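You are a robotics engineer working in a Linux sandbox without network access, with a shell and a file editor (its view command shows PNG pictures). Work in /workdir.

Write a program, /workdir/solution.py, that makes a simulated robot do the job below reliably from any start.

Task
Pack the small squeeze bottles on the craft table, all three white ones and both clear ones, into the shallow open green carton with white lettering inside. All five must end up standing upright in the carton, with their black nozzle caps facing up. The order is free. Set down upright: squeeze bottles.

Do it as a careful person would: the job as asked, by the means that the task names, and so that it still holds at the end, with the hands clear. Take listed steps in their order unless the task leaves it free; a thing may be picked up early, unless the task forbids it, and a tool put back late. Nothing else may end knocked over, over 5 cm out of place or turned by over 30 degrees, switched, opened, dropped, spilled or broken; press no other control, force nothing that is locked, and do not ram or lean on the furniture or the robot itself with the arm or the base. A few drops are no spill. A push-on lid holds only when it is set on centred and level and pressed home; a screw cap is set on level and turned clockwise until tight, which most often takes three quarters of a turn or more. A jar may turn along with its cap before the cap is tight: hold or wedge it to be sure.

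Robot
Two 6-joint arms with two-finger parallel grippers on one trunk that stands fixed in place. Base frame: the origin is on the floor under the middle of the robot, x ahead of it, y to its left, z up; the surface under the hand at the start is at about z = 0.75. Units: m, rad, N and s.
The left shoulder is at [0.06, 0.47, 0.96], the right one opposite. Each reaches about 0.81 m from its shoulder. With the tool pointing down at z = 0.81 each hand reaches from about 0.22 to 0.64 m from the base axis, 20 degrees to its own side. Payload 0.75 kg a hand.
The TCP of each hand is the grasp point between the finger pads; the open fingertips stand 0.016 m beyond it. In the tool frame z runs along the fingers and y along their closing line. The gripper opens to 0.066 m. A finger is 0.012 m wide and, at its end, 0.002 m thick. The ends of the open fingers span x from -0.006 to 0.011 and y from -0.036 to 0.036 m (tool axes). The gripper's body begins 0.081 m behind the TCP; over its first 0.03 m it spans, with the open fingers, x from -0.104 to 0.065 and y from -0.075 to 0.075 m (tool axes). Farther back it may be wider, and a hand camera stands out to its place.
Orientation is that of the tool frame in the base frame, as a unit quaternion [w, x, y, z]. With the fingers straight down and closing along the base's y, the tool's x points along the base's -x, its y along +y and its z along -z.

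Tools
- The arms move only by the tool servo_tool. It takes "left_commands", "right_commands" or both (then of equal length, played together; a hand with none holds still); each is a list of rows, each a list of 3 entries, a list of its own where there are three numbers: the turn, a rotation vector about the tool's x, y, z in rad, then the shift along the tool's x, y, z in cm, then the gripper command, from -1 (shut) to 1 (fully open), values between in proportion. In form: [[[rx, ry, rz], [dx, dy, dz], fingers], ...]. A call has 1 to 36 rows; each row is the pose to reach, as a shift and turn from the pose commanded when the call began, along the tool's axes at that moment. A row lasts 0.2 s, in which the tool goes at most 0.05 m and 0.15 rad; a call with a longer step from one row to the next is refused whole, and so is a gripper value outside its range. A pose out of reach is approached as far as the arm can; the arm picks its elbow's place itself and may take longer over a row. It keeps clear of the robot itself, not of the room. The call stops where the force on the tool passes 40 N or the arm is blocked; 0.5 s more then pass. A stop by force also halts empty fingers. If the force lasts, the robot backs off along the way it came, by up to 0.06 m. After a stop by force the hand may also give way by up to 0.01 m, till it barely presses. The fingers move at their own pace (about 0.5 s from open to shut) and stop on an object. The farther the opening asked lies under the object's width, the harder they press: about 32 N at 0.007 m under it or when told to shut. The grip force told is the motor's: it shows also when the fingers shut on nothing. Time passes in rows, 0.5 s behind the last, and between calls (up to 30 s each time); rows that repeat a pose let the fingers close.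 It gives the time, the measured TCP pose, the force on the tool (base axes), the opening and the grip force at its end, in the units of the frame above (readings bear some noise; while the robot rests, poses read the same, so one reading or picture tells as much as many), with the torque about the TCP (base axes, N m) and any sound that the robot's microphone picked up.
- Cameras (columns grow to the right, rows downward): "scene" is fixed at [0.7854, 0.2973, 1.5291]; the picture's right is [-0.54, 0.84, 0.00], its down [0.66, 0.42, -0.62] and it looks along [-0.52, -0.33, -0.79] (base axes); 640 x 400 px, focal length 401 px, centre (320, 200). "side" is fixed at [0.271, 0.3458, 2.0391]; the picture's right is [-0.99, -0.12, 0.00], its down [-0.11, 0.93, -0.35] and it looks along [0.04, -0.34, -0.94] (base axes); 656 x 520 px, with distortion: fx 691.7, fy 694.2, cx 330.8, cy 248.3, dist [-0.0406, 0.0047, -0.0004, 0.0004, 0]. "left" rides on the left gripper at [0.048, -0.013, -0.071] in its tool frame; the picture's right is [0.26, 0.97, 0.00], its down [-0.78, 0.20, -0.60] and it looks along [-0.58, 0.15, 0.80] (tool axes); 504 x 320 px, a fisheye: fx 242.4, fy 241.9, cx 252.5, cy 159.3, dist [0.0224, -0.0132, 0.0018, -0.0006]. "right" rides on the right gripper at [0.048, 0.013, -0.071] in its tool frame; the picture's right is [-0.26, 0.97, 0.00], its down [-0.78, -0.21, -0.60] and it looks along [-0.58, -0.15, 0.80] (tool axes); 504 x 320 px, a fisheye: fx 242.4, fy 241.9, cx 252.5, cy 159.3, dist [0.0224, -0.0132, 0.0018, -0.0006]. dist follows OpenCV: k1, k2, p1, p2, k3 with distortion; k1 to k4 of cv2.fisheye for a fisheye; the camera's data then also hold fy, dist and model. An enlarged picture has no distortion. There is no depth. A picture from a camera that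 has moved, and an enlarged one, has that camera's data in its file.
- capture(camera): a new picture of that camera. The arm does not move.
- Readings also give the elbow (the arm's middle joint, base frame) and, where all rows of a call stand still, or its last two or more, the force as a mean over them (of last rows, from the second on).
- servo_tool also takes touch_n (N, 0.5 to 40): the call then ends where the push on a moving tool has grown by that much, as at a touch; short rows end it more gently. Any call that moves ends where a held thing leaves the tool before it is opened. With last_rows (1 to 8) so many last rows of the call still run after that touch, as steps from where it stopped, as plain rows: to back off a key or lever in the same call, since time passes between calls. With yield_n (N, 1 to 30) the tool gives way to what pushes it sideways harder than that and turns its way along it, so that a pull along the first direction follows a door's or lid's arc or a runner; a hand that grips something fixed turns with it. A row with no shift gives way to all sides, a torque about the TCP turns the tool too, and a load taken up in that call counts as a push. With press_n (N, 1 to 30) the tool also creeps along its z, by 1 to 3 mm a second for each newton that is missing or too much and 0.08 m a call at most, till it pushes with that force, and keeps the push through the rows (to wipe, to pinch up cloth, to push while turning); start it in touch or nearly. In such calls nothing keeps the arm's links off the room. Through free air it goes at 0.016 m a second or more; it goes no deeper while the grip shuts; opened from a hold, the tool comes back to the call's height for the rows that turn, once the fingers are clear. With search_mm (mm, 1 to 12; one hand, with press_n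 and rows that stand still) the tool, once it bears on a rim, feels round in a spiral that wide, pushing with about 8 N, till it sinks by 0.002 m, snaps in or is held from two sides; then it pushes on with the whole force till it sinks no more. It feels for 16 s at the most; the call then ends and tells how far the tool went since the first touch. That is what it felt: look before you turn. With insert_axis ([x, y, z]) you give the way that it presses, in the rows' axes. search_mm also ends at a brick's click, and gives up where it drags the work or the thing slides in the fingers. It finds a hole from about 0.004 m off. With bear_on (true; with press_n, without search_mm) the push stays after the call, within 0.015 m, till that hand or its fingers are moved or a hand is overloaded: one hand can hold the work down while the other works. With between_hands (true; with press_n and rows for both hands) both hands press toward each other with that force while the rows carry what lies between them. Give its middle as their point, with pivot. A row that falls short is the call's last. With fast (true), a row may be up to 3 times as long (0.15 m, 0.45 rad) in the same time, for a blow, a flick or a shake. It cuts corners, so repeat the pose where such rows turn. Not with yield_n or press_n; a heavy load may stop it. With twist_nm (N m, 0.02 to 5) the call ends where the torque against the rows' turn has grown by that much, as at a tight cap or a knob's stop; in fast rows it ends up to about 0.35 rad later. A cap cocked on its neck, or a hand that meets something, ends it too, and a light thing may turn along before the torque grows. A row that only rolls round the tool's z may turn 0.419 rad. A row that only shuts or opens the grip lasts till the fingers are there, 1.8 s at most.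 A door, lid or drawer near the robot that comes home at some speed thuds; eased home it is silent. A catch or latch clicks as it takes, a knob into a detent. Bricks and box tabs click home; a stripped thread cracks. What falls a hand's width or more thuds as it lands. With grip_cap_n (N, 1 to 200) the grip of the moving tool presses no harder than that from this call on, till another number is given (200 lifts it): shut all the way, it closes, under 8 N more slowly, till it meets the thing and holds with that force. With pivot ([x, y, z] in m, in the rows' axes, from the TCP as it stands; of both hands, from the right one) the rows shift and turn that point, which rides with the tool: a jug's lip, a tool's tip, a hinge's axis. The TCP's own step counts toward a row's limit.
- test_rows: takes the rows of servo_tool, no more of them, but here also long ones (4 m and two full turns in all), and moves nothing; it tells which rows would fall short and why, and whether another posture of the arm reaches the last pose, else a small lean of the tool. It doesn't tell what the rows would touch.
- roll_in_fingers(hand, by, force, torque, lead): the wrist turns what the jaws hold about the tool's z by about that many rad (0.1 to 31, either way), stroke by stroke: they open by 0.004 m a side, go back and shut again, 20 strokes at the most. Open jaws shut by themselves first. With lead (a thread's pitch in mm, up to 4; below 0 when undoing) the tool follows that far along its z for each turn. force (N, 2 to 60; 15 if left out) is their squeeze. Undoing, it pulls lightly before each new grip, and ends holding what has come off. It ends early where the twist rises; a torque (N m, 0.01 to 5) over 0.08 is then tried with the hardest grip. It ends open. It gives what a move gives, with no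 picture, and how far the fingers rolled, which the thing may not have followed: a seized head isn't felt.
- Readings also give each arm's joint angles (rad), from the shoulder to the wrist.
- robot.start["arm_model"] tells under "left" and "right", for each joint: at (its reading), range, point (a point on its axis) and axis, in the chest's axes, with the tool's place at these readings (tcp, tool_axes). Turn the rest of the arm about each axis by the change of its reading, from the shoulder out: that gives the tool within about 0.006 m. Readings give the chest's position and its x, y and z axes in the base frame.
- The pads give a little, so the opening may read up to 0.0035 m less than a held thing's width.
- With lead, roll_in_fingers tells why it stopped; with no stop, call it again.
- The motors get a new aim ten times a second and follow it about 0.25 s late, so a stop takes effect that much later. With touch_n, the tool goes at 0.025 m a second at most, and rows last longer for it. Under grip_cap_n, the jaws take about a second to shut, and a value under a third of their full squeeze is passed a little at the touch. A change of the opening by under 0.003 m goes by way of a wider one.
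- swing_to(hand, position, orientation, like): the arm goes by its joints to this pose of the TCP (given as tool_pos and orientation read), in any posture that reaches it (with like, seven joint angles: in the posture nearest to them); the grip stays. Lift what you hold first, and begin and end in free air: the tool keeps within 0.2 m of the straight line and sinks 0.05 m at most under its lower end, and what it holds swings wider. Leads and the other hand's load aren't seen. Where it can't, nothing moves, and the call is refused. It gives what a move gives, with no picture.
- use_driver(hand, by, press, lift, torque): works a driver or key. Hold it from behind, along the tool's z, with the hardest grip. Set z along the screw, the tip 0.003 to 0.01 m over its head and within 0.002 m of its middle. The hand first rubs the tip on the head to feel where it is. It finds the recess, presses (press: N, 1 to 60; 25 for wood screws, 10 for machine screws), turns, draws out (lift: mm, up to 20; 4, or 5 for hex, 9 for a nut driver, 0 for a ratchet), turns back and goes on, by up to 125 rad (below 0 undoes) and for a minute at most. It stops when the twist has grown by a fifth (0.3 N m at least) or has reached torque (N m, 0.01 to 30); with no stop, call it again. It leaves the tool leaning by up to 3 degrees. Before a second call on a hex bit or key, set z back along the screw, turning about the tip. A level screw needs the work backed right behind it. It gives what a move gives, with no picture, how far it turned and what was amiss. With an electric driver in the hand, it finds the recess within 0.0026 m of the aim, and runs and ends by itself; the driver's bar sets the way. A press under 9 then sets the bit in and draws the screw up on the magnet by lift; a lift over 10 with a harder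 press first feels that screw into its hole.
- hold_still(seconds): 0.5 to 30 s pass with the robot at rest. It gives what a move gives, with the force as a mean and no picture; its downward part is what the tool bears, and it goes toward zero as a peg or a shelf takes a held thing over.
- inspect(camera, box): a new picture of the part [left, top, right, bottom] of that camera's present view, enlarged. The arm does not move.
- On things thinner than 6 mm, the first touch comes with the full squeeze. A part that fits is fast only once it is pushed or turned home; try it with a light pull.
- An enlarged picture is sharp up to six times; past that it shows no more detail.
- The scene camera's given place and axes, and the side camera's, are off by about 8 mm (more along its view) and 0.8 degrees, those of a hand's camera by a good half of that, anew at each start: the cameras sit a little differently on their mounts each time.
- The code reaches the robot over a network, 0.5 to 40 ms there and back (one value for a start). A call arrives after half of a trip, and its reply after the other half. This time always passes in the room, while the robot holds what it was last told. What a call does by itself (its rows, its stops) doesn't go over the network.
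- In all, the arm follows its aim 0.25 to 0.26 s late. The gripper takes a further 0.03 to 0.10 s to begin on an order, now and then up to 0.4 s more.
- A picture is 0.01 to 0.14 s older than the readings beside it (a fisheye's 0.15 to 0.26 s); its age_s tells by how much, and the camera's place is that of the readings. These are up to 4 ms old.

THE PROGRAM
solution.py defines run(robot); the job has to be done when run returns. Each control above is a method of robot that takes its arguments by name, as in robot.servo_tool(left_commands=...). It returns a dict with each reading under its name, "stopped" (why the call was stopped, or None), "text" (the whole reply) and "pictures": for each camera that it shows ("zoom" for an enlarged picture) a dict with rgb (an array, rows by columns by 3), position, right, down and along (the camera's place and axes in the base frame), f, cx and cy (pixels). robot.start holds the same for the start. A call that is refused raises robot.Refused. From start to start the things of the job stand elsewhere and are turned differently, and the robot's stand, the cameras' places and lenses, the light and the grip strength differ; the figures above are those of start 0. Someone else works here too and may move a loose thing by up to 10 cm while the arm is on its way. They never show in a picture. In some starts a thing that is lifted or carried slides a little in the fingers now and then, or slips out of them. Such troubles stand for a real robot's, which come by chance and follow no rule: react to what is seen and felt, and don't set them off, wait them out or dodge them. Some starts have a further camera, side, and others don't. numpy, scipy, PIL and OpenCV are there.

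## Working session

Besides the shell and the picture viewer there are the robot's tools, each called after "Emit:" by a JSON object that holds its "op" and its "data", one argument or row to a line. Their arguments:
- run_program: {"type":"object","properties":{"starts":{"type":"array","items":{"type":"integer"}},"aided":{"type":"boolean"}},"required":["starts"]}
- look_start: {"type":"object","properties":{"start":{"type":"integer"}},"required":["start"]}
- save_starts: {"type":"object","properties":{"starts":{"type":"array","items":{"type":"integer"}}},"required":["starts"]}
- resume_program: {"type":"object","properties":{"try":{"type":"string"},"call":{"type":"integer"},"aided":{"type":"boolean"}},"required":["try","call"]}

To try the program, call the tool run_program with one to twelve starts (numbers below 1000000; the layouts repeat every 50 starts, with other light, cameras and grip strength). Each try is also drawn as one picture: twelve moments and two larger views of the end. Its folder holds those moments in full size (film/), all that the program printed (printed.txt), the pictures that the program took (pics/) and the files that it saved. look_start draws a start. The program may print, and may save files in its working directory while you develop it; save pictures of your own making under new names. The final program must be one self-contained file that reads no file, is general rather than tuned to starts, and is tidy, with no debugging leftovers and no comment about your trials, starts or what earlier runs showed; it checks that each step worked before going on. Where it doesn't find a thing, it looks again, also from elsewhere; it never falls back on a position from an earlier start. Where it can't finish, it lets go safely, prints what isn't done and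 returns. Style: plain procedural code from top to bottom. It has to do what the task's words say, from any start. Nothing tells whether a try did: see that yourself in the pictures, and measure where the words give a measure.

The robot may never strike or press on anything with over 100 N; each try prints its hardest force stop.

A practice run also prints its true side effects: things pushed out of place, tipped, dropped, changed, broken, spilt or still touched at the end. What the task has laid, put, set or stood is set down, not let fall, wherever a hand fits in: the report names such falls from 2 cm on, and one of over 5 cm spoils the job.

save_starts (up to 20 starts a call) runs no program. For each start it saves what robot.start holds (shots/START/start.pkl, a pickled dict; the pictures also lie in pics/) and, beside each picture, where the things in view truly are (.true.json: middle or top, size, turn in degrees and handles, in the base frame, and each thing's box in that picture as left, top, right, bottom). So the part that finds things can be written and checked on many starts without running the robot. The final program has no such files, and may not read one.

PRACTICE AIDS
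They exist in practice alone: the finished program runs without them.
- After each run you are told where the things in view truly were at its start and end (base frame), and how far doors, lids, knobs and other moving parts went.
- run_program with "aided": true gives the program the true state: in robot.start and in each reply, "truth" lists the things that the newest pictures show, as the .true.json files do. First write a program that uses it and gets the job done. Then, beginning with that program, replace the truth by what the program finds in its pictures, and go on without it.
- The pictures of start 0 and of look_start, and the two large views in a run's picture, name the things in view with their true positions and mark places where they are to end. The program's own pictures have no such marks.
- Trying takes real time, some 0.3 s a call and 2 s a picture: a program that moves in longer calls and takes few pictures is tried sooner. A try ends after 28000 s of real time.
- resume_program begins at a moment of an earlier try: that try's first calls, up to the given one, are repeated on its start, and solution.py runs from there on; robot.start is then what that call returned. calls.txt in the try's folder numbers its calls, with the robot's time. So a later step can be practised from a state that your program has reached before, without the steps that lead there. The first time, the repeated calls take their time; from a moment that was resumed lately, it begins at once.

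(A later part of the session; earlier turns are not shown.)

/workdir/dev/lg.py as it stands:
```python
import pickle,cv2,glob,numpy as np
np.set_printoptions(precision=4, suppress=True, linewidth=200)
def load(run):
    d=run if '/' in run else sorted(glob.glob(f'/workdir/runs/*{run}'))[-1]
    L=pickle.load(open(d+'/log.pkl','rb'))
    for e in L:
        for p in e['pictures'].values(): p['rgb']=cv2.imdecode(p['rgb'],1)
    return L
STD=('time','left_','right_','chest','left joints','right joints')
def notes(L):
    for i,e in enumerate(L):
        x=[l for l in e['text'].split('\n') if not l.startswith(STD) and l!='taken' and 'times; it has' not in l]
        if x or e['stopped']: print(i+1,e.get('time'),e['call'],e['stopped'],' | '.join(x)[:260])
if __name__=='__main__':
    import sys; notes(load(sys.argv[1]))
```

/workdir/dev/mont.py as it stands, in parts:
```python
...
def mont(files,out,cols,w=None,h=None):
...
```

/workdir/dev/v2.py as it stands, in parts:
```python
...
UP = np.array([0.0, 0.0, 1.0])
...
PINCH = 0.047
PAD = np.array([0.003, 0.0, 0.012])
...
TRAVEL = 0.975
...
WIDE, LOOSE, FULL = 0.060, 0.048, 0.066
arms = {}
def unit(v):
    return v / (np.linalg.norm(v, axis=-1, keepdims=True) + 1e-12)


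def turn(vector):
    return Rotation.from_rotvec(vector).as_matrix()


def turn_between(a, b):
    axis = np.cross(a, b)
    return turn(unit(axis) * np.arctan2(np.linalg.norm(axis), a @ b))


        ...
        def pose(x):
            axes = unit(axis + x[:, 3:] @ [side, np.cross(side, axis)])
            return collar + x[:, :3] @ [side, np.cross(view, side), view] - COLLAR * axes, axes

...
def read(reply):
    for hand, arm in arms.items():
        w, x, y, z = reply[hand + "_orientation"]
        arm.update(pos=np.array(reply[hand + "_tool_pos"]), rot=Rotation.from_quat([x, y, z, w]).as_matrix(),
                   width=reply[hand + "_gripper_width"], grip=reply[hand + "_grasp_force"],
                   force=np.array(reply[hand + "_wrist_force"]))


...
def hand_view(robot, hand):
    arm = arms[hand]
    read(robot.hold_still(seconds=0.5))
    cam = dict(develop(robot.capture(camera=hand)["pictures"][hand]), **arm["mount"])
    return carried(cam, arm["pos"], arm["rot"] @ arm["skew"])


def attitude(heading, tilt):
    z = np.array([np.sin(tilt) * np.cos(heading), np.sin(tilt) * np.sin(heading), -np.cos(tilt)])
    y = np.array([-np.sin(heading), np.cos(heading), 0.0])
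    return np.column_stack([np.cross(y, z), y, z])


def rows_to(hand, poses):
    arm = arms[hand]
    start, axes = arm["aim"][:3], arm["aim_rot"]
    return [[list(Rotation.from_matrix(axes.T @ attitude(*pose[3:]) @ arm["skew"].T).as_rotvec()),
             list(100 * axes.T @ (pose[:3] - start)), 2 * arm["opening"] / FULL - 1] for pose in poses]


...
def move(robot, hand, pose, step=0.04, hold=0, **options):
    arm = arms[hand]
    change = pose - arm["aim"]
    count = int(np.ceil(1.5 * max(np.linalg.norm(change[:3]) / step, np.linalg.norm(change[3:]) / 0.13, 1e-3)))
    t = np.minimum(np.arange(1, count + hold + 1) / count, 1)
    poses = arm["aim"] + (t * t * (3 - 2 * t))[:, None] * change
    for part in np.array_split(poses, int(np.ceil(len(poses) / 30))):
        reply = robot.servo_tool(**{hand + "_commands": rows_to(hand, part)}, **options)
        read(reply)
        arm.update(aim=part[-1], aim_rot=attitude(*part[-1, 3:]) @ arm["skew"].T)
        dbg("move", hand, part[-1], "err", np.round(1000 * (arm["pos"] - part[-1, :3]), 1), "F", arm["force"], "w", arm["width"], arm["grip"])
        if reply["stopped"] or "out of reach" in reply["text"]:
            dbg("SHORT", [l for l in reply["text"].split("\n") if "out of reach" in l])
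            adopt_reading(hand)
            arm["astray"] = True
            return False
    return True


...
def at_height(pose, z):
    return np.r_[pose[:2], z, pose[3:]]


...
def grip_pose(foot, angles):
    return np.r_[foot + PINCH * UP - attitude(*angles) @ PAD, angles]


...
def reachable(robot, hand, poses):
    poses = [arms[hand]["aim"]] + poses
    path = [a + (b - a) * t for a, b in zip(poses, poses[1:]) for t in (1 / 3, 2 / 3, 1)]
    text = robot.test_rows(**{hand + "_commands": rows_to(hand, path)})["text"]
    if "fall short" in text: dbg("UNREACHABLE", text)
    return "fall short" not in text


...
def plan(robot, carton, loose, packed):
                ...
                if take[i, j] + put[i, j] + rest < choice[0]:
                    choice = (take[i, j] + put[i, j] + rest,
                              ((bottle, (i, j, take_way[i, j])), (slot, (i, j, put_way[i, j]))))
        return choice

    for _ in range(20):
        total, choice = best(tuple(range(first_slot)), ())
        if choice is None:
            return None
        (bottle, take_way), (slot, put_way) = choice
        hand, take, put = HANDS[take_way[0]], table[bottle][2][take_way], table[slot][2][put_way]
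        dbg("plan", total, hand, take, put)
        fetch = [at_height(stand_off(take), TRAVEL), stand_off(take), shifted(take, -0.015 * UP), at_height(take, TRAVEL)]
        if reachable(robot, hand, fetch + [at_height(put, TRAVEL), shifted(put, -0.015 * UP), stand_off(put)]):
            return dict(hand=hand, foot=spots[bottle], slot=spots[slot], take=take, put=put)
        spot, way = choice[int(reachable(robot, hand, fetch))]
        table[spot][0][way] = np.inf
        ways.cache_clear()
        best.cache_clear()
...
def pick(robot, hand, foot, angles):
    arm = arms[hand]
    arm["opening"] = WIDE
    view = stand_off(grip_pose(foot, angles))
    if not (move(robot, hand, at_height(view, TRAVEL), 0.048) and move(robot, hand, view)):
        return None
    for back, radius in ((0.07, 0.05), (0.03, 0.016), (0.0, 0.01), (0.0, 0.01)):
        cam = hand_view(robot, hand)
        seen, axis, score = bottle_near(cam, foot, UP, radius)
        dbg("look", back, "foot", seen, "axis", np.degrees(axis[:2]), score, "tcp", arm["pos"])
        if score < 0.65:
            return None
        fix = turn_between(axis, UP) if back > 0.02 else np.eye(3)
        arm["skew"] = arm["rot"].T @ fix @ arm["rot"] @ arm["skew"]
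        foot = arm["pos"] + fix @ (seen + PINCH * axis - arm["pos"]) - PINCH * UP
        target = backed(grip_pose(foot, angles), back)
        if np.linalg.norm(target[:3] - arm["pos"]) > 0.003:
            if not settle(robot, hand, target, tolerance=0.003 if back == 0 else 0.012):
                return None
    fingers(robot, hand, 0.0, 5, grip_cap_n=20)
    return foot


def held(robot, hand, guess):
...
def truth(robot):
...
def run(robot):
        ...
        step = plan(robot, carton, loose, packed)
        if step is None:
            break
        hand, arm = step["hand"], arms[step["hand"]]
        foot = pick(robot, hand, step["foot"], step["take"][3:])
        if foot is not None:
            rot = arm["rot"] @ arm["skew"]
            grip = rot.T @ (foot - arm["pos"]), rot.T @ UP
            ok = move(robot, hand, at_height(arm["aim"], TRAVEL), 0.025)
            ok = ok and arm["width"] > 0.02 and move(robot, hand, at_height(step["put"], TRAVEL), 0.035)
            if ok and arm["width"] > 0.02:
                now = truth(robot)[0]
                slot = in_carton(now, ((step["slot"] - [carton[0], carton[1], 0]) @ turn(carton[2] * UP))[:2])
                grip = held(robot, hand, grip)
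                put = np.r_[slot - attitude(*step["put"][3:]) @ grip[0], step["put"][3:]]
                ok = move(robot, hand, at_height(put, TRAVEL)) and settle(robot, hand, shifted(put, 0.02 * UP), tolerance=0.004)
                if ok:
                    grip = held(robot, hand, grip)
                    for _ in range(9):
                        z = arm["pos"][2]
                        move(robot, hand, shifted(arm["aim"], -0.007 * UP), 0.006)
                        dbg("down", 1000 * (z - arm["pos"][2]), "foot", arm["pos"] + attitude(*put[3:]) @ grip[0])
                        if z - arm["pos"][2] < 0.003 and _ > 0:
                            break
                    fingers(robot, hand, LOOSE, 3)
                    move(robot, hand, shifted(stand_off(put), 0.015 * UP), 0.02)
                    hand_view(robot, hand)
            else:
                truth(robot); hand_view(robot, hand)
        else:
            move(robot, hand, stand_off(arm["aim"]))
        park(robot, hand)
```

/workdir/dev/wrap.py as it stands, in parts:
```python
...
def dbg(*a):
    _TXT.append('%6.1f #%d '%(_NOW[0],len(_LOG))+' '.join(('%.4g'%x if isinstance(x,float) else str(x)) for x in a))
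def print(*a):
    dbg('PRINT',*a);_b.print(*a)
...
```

```bash
cd /workdir && python3 - <<'E'
import sys;sys.path.insert(0,'dev')
from lg import *;from mont import mont
L=load('006_start1')
ims=[]
for i,e in enumerate(L[:52]):
    for c,p in e['pictures'].items():
        if i>0: ims.append(p['rgb']);print(i,c,end='; ')
mont(ims[:12],'m.png',3,560,380)
E
```

```text
3 scene; 4 side; 9 left; 12 left; 15 left; 18 left; 25 scene; 26 side; 28 left; 32 left; 39 left; 42 scene; 43 side; 48 right; 51 right; 
```

View /workdir/m.png

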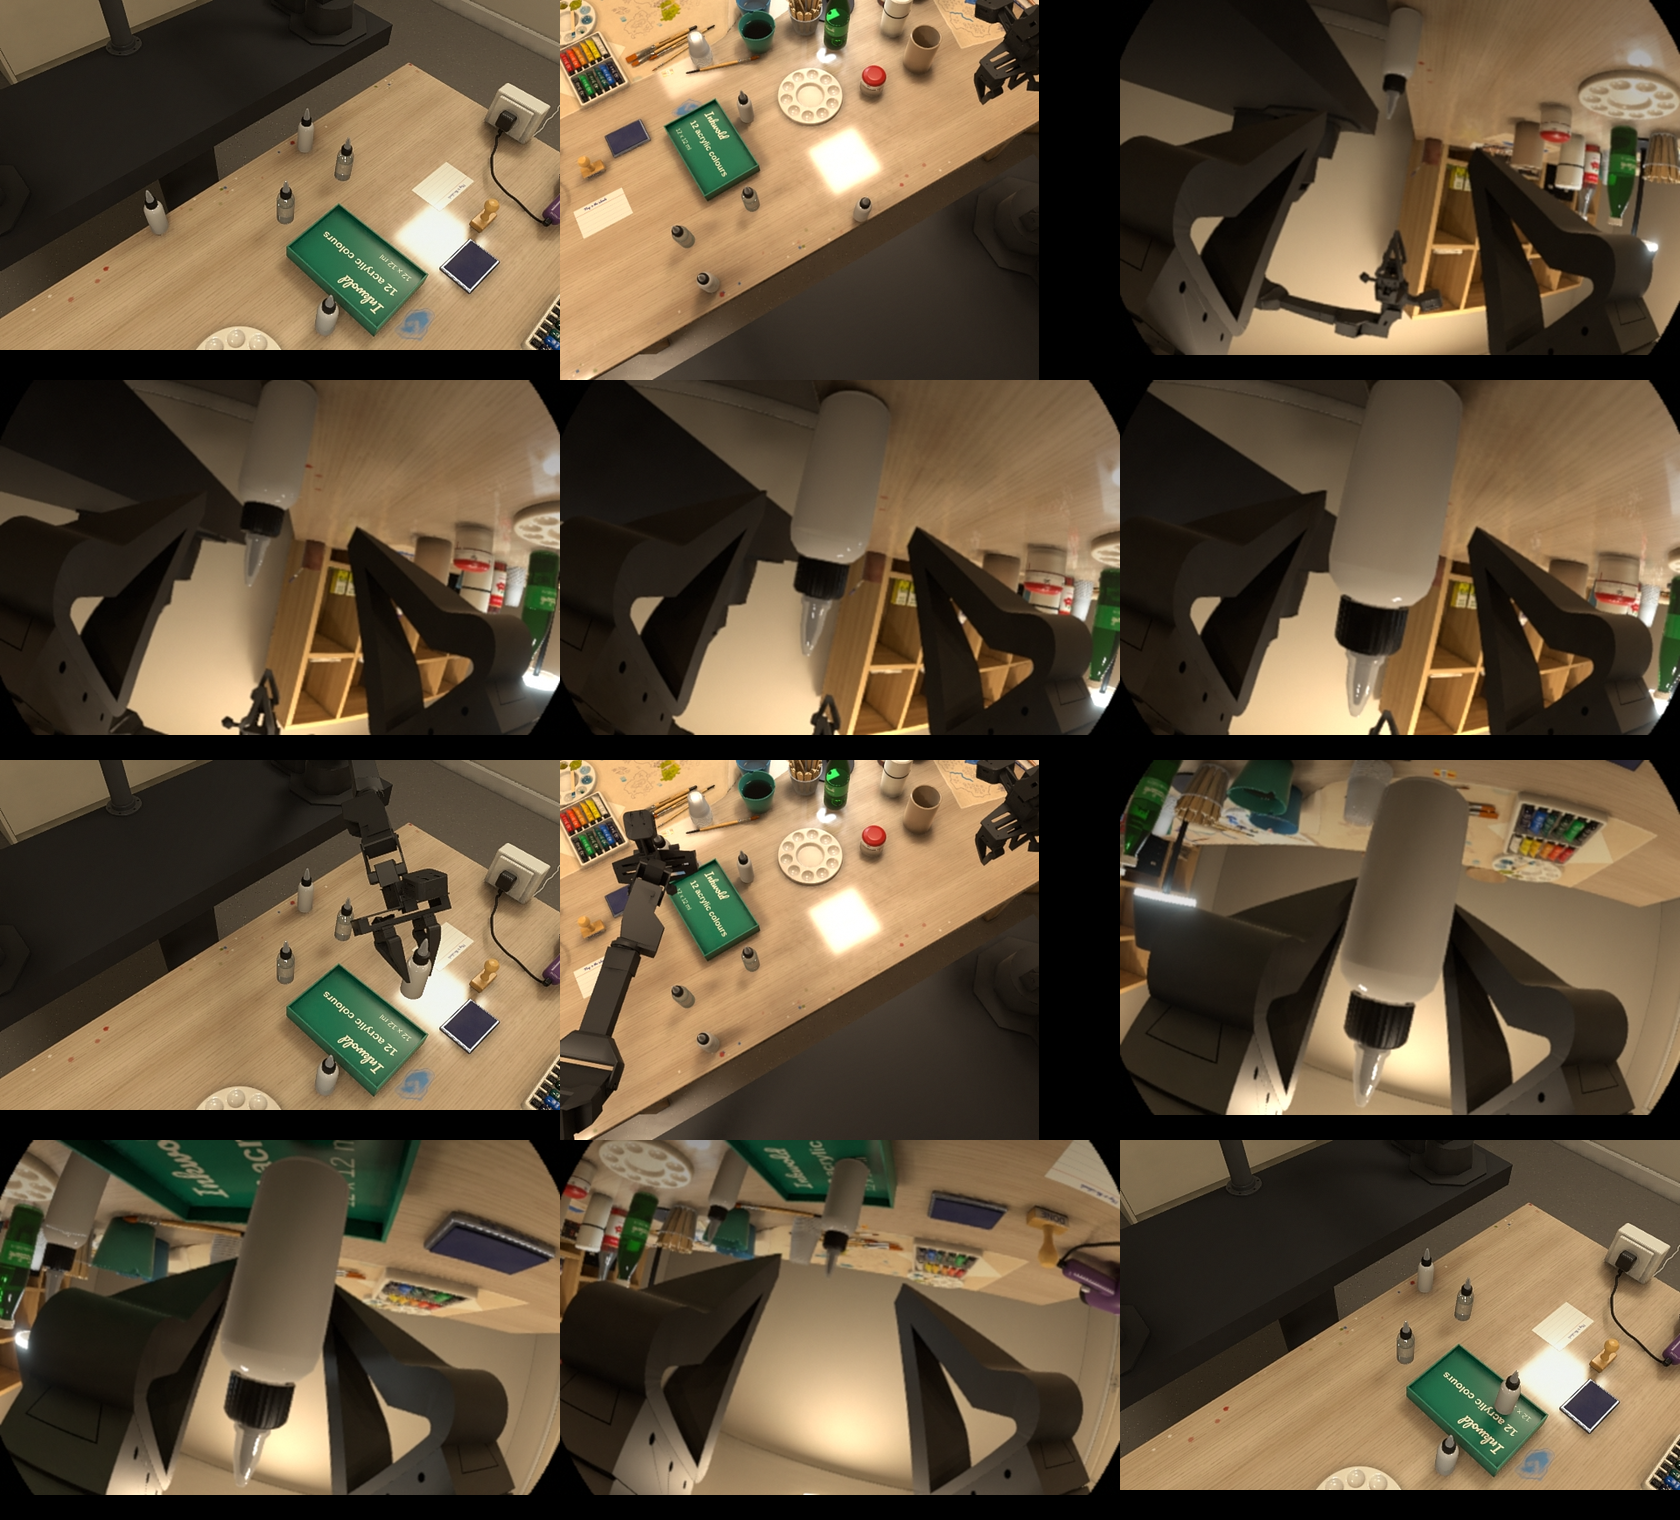

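```bash
cd /workdir && python3 - <<'E'
s=open('dev/v2.py').read()
s=s.replace('''def rows_to(hand, poses):
    arm = arms[hand]
    start, axes = arm["aim"][:3], arm["aim_rot"]
    return [[list(Rotation.from_matrix(axes.T @ attitude(*pose[3:]) @ arm["skew"].T).as_rotvec()),
             list(100 * axes.T @ (pose[:3] - start)), 2 * arm["opening"] / FULL - 1] for pose in poses]
''','''def rows_to(hand, places, rots):
    arm = arms[hand]
    start, axes = arm["aim"][:3], arm["aim_rot"]
    return [[list(Rotation.from_matrix(axes.T @ rot).as_rotvec()), list(100 * axes.T @ (place - start)),
             2 * arm["opening"] / FULL - 1] for place, rot in zip(places, rots)]


def commanded(hand, pose):
    return attitude(*pose[3:]) @ arms[hand]["skew"].T
''')
s=s.replace('''    count = int(np.ceil(1.5 * max(np.linalg.norm(change[:3]) / step, np.linalg.norm(change[3:]) / 0.13, 1e-3)))
    t = np.minimum(np.arange(1, count + hold + 1) / count, 1)
    poses = arm["aim"] + (t * t * (3 - 2 * t))[:, None] * change
    for part in np.array_split(poses, int(np.ceil(len(poses) / 30))):
        reply = robot.servo_tool(**{hand + "_commands": rows_to(hand, part)}, **options)
        read(reply)
        arm.update(aim=part[-1], aim_rot=attitude(*part[-1, 3:]) @ arm["skew"].T)
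''','''    twist = Rotation.from_matrix(commanded(hand, arm["aim"]).T @ arm["aim_rot"]).as_rotvec()
    angle = np.linalg.norm(change[3:]) + np.linalg.norm(twist)
    count = int(np.ceil(1.5 * max(np.linalg.norm(change[:3]) / step, angle / 0.13, 1e-3)))
    t = np.minimum(np.arange(1, count + hold + 1) / count, 1)
    t = t * t * (3 - 2 * t)
    poses = arm["aim"] + t[:, None] * change
    rots = np.array([commanded(hand, p) @ turn((1 - s) * twist) for p, s in zip(poses, t)])
    for idx in np.array_split(range(len(t)), int(np.ceil(len(t) / 30))):
        part = poses[idx]
        reply = robot.servo_tool(**{hand + "_commands": rows_to(hand, part[:, :3], rots[idx])}, **options)
        read(reply)
        arm.update(aim=part[-1], aim_rot=rots[idx[-1]])
''')
s=s.replace('''rows_to(hand, path)})''','''rows_to(hand, [p[:3] for p in path], [commanded(hand, p) for p in path])})''')
s=s.replace('''    return np.r_[foot + PINCH * UP - attitude(*angles) @ PAD, angles]''','''    return np.r_[foot + (0.05 + 0.008 * np.cos(angles[1])) * UP - 0.003 * attitude(*angles)[:, 0], angles]''')
s=s.replace('''        fix = turn_between(axis, UP) if back > 0.02 else np.eye(3)''','''        fix = turn_between(unit(axis + UP), UP) if back > 0.02 else np.eye(3)''')
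s=s.replace('''        return None
    for back, radius in''','''        return None
    truth(robot)
    for back, radius in''')
s=s.replace('''            ok = move(robot, hand, at_height(arm["aim"], TRAVEL), 0.025)''','''            held(robot, hand, grip)
            ok = move(robot, hand, at_height(arm["aim"], TRAVEL), 0.025)''')
s=s.replace('''                truth(robot); hand_view(robot, hand)''','''                dbg("LOST"); truth(robot); hand_view(robot, hand)''')
open('dev/v2.py','w').write(s)
E
cat dev/v2.py dev/wrap.py > solution.py && python3 -c "import ast;ast.parse(open('solution.py').read())"; python3 - <<'E'
import pickle,numpy as np
s=pickle.load(open('/workdir/shots/0/start.pkl','rb'))
for k,v in s['arm_model']['left'].items(): print(k,v)
E
```

```text
at [1.0821, 0.48241, 0.0, 0.91246, 0.00052, 1.76121, 1.08088]
range [[-3.05433, 3.05433], [-1.81514, 1.22173], [0.0, 0.0], [0.03491, 3.10669], [-3.05433, 3.05433], [-1.8326, 2.19911], [-3.05433, 3.05433]]
point [[0.06, 0.47, -0.048], [0.06, 0.47, 0.0], [0.06, 0.47, 0.0], [0.1501, 0.3006, 0.2381], [0.2426, 0.1267, 0.2732], [0.2888, 0.0398, 0.2907], [0.288, 0.0411, 0.1859]]
axis [[0.0, 0.0, -1.0], [0.8829, 0.4695, 0.0], [0.0, 0.0, 0.0], [0.8829, 0.4695, 0.0], [-0.4623, 0.8693, -0.175], [0.883, 0.4694, -0.0006], [0.0073, -0.0125, 0.9999]]
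slides [False, False, False, False, False, False, False]
tcp [0.2874, 0.0423, 0.0909]
tool_axes [[-1.0, 0.0005, 0.0065], [0.0005, 0.9999, 0.0125], [-0.0065, 0.0125, -0.9999]]
```

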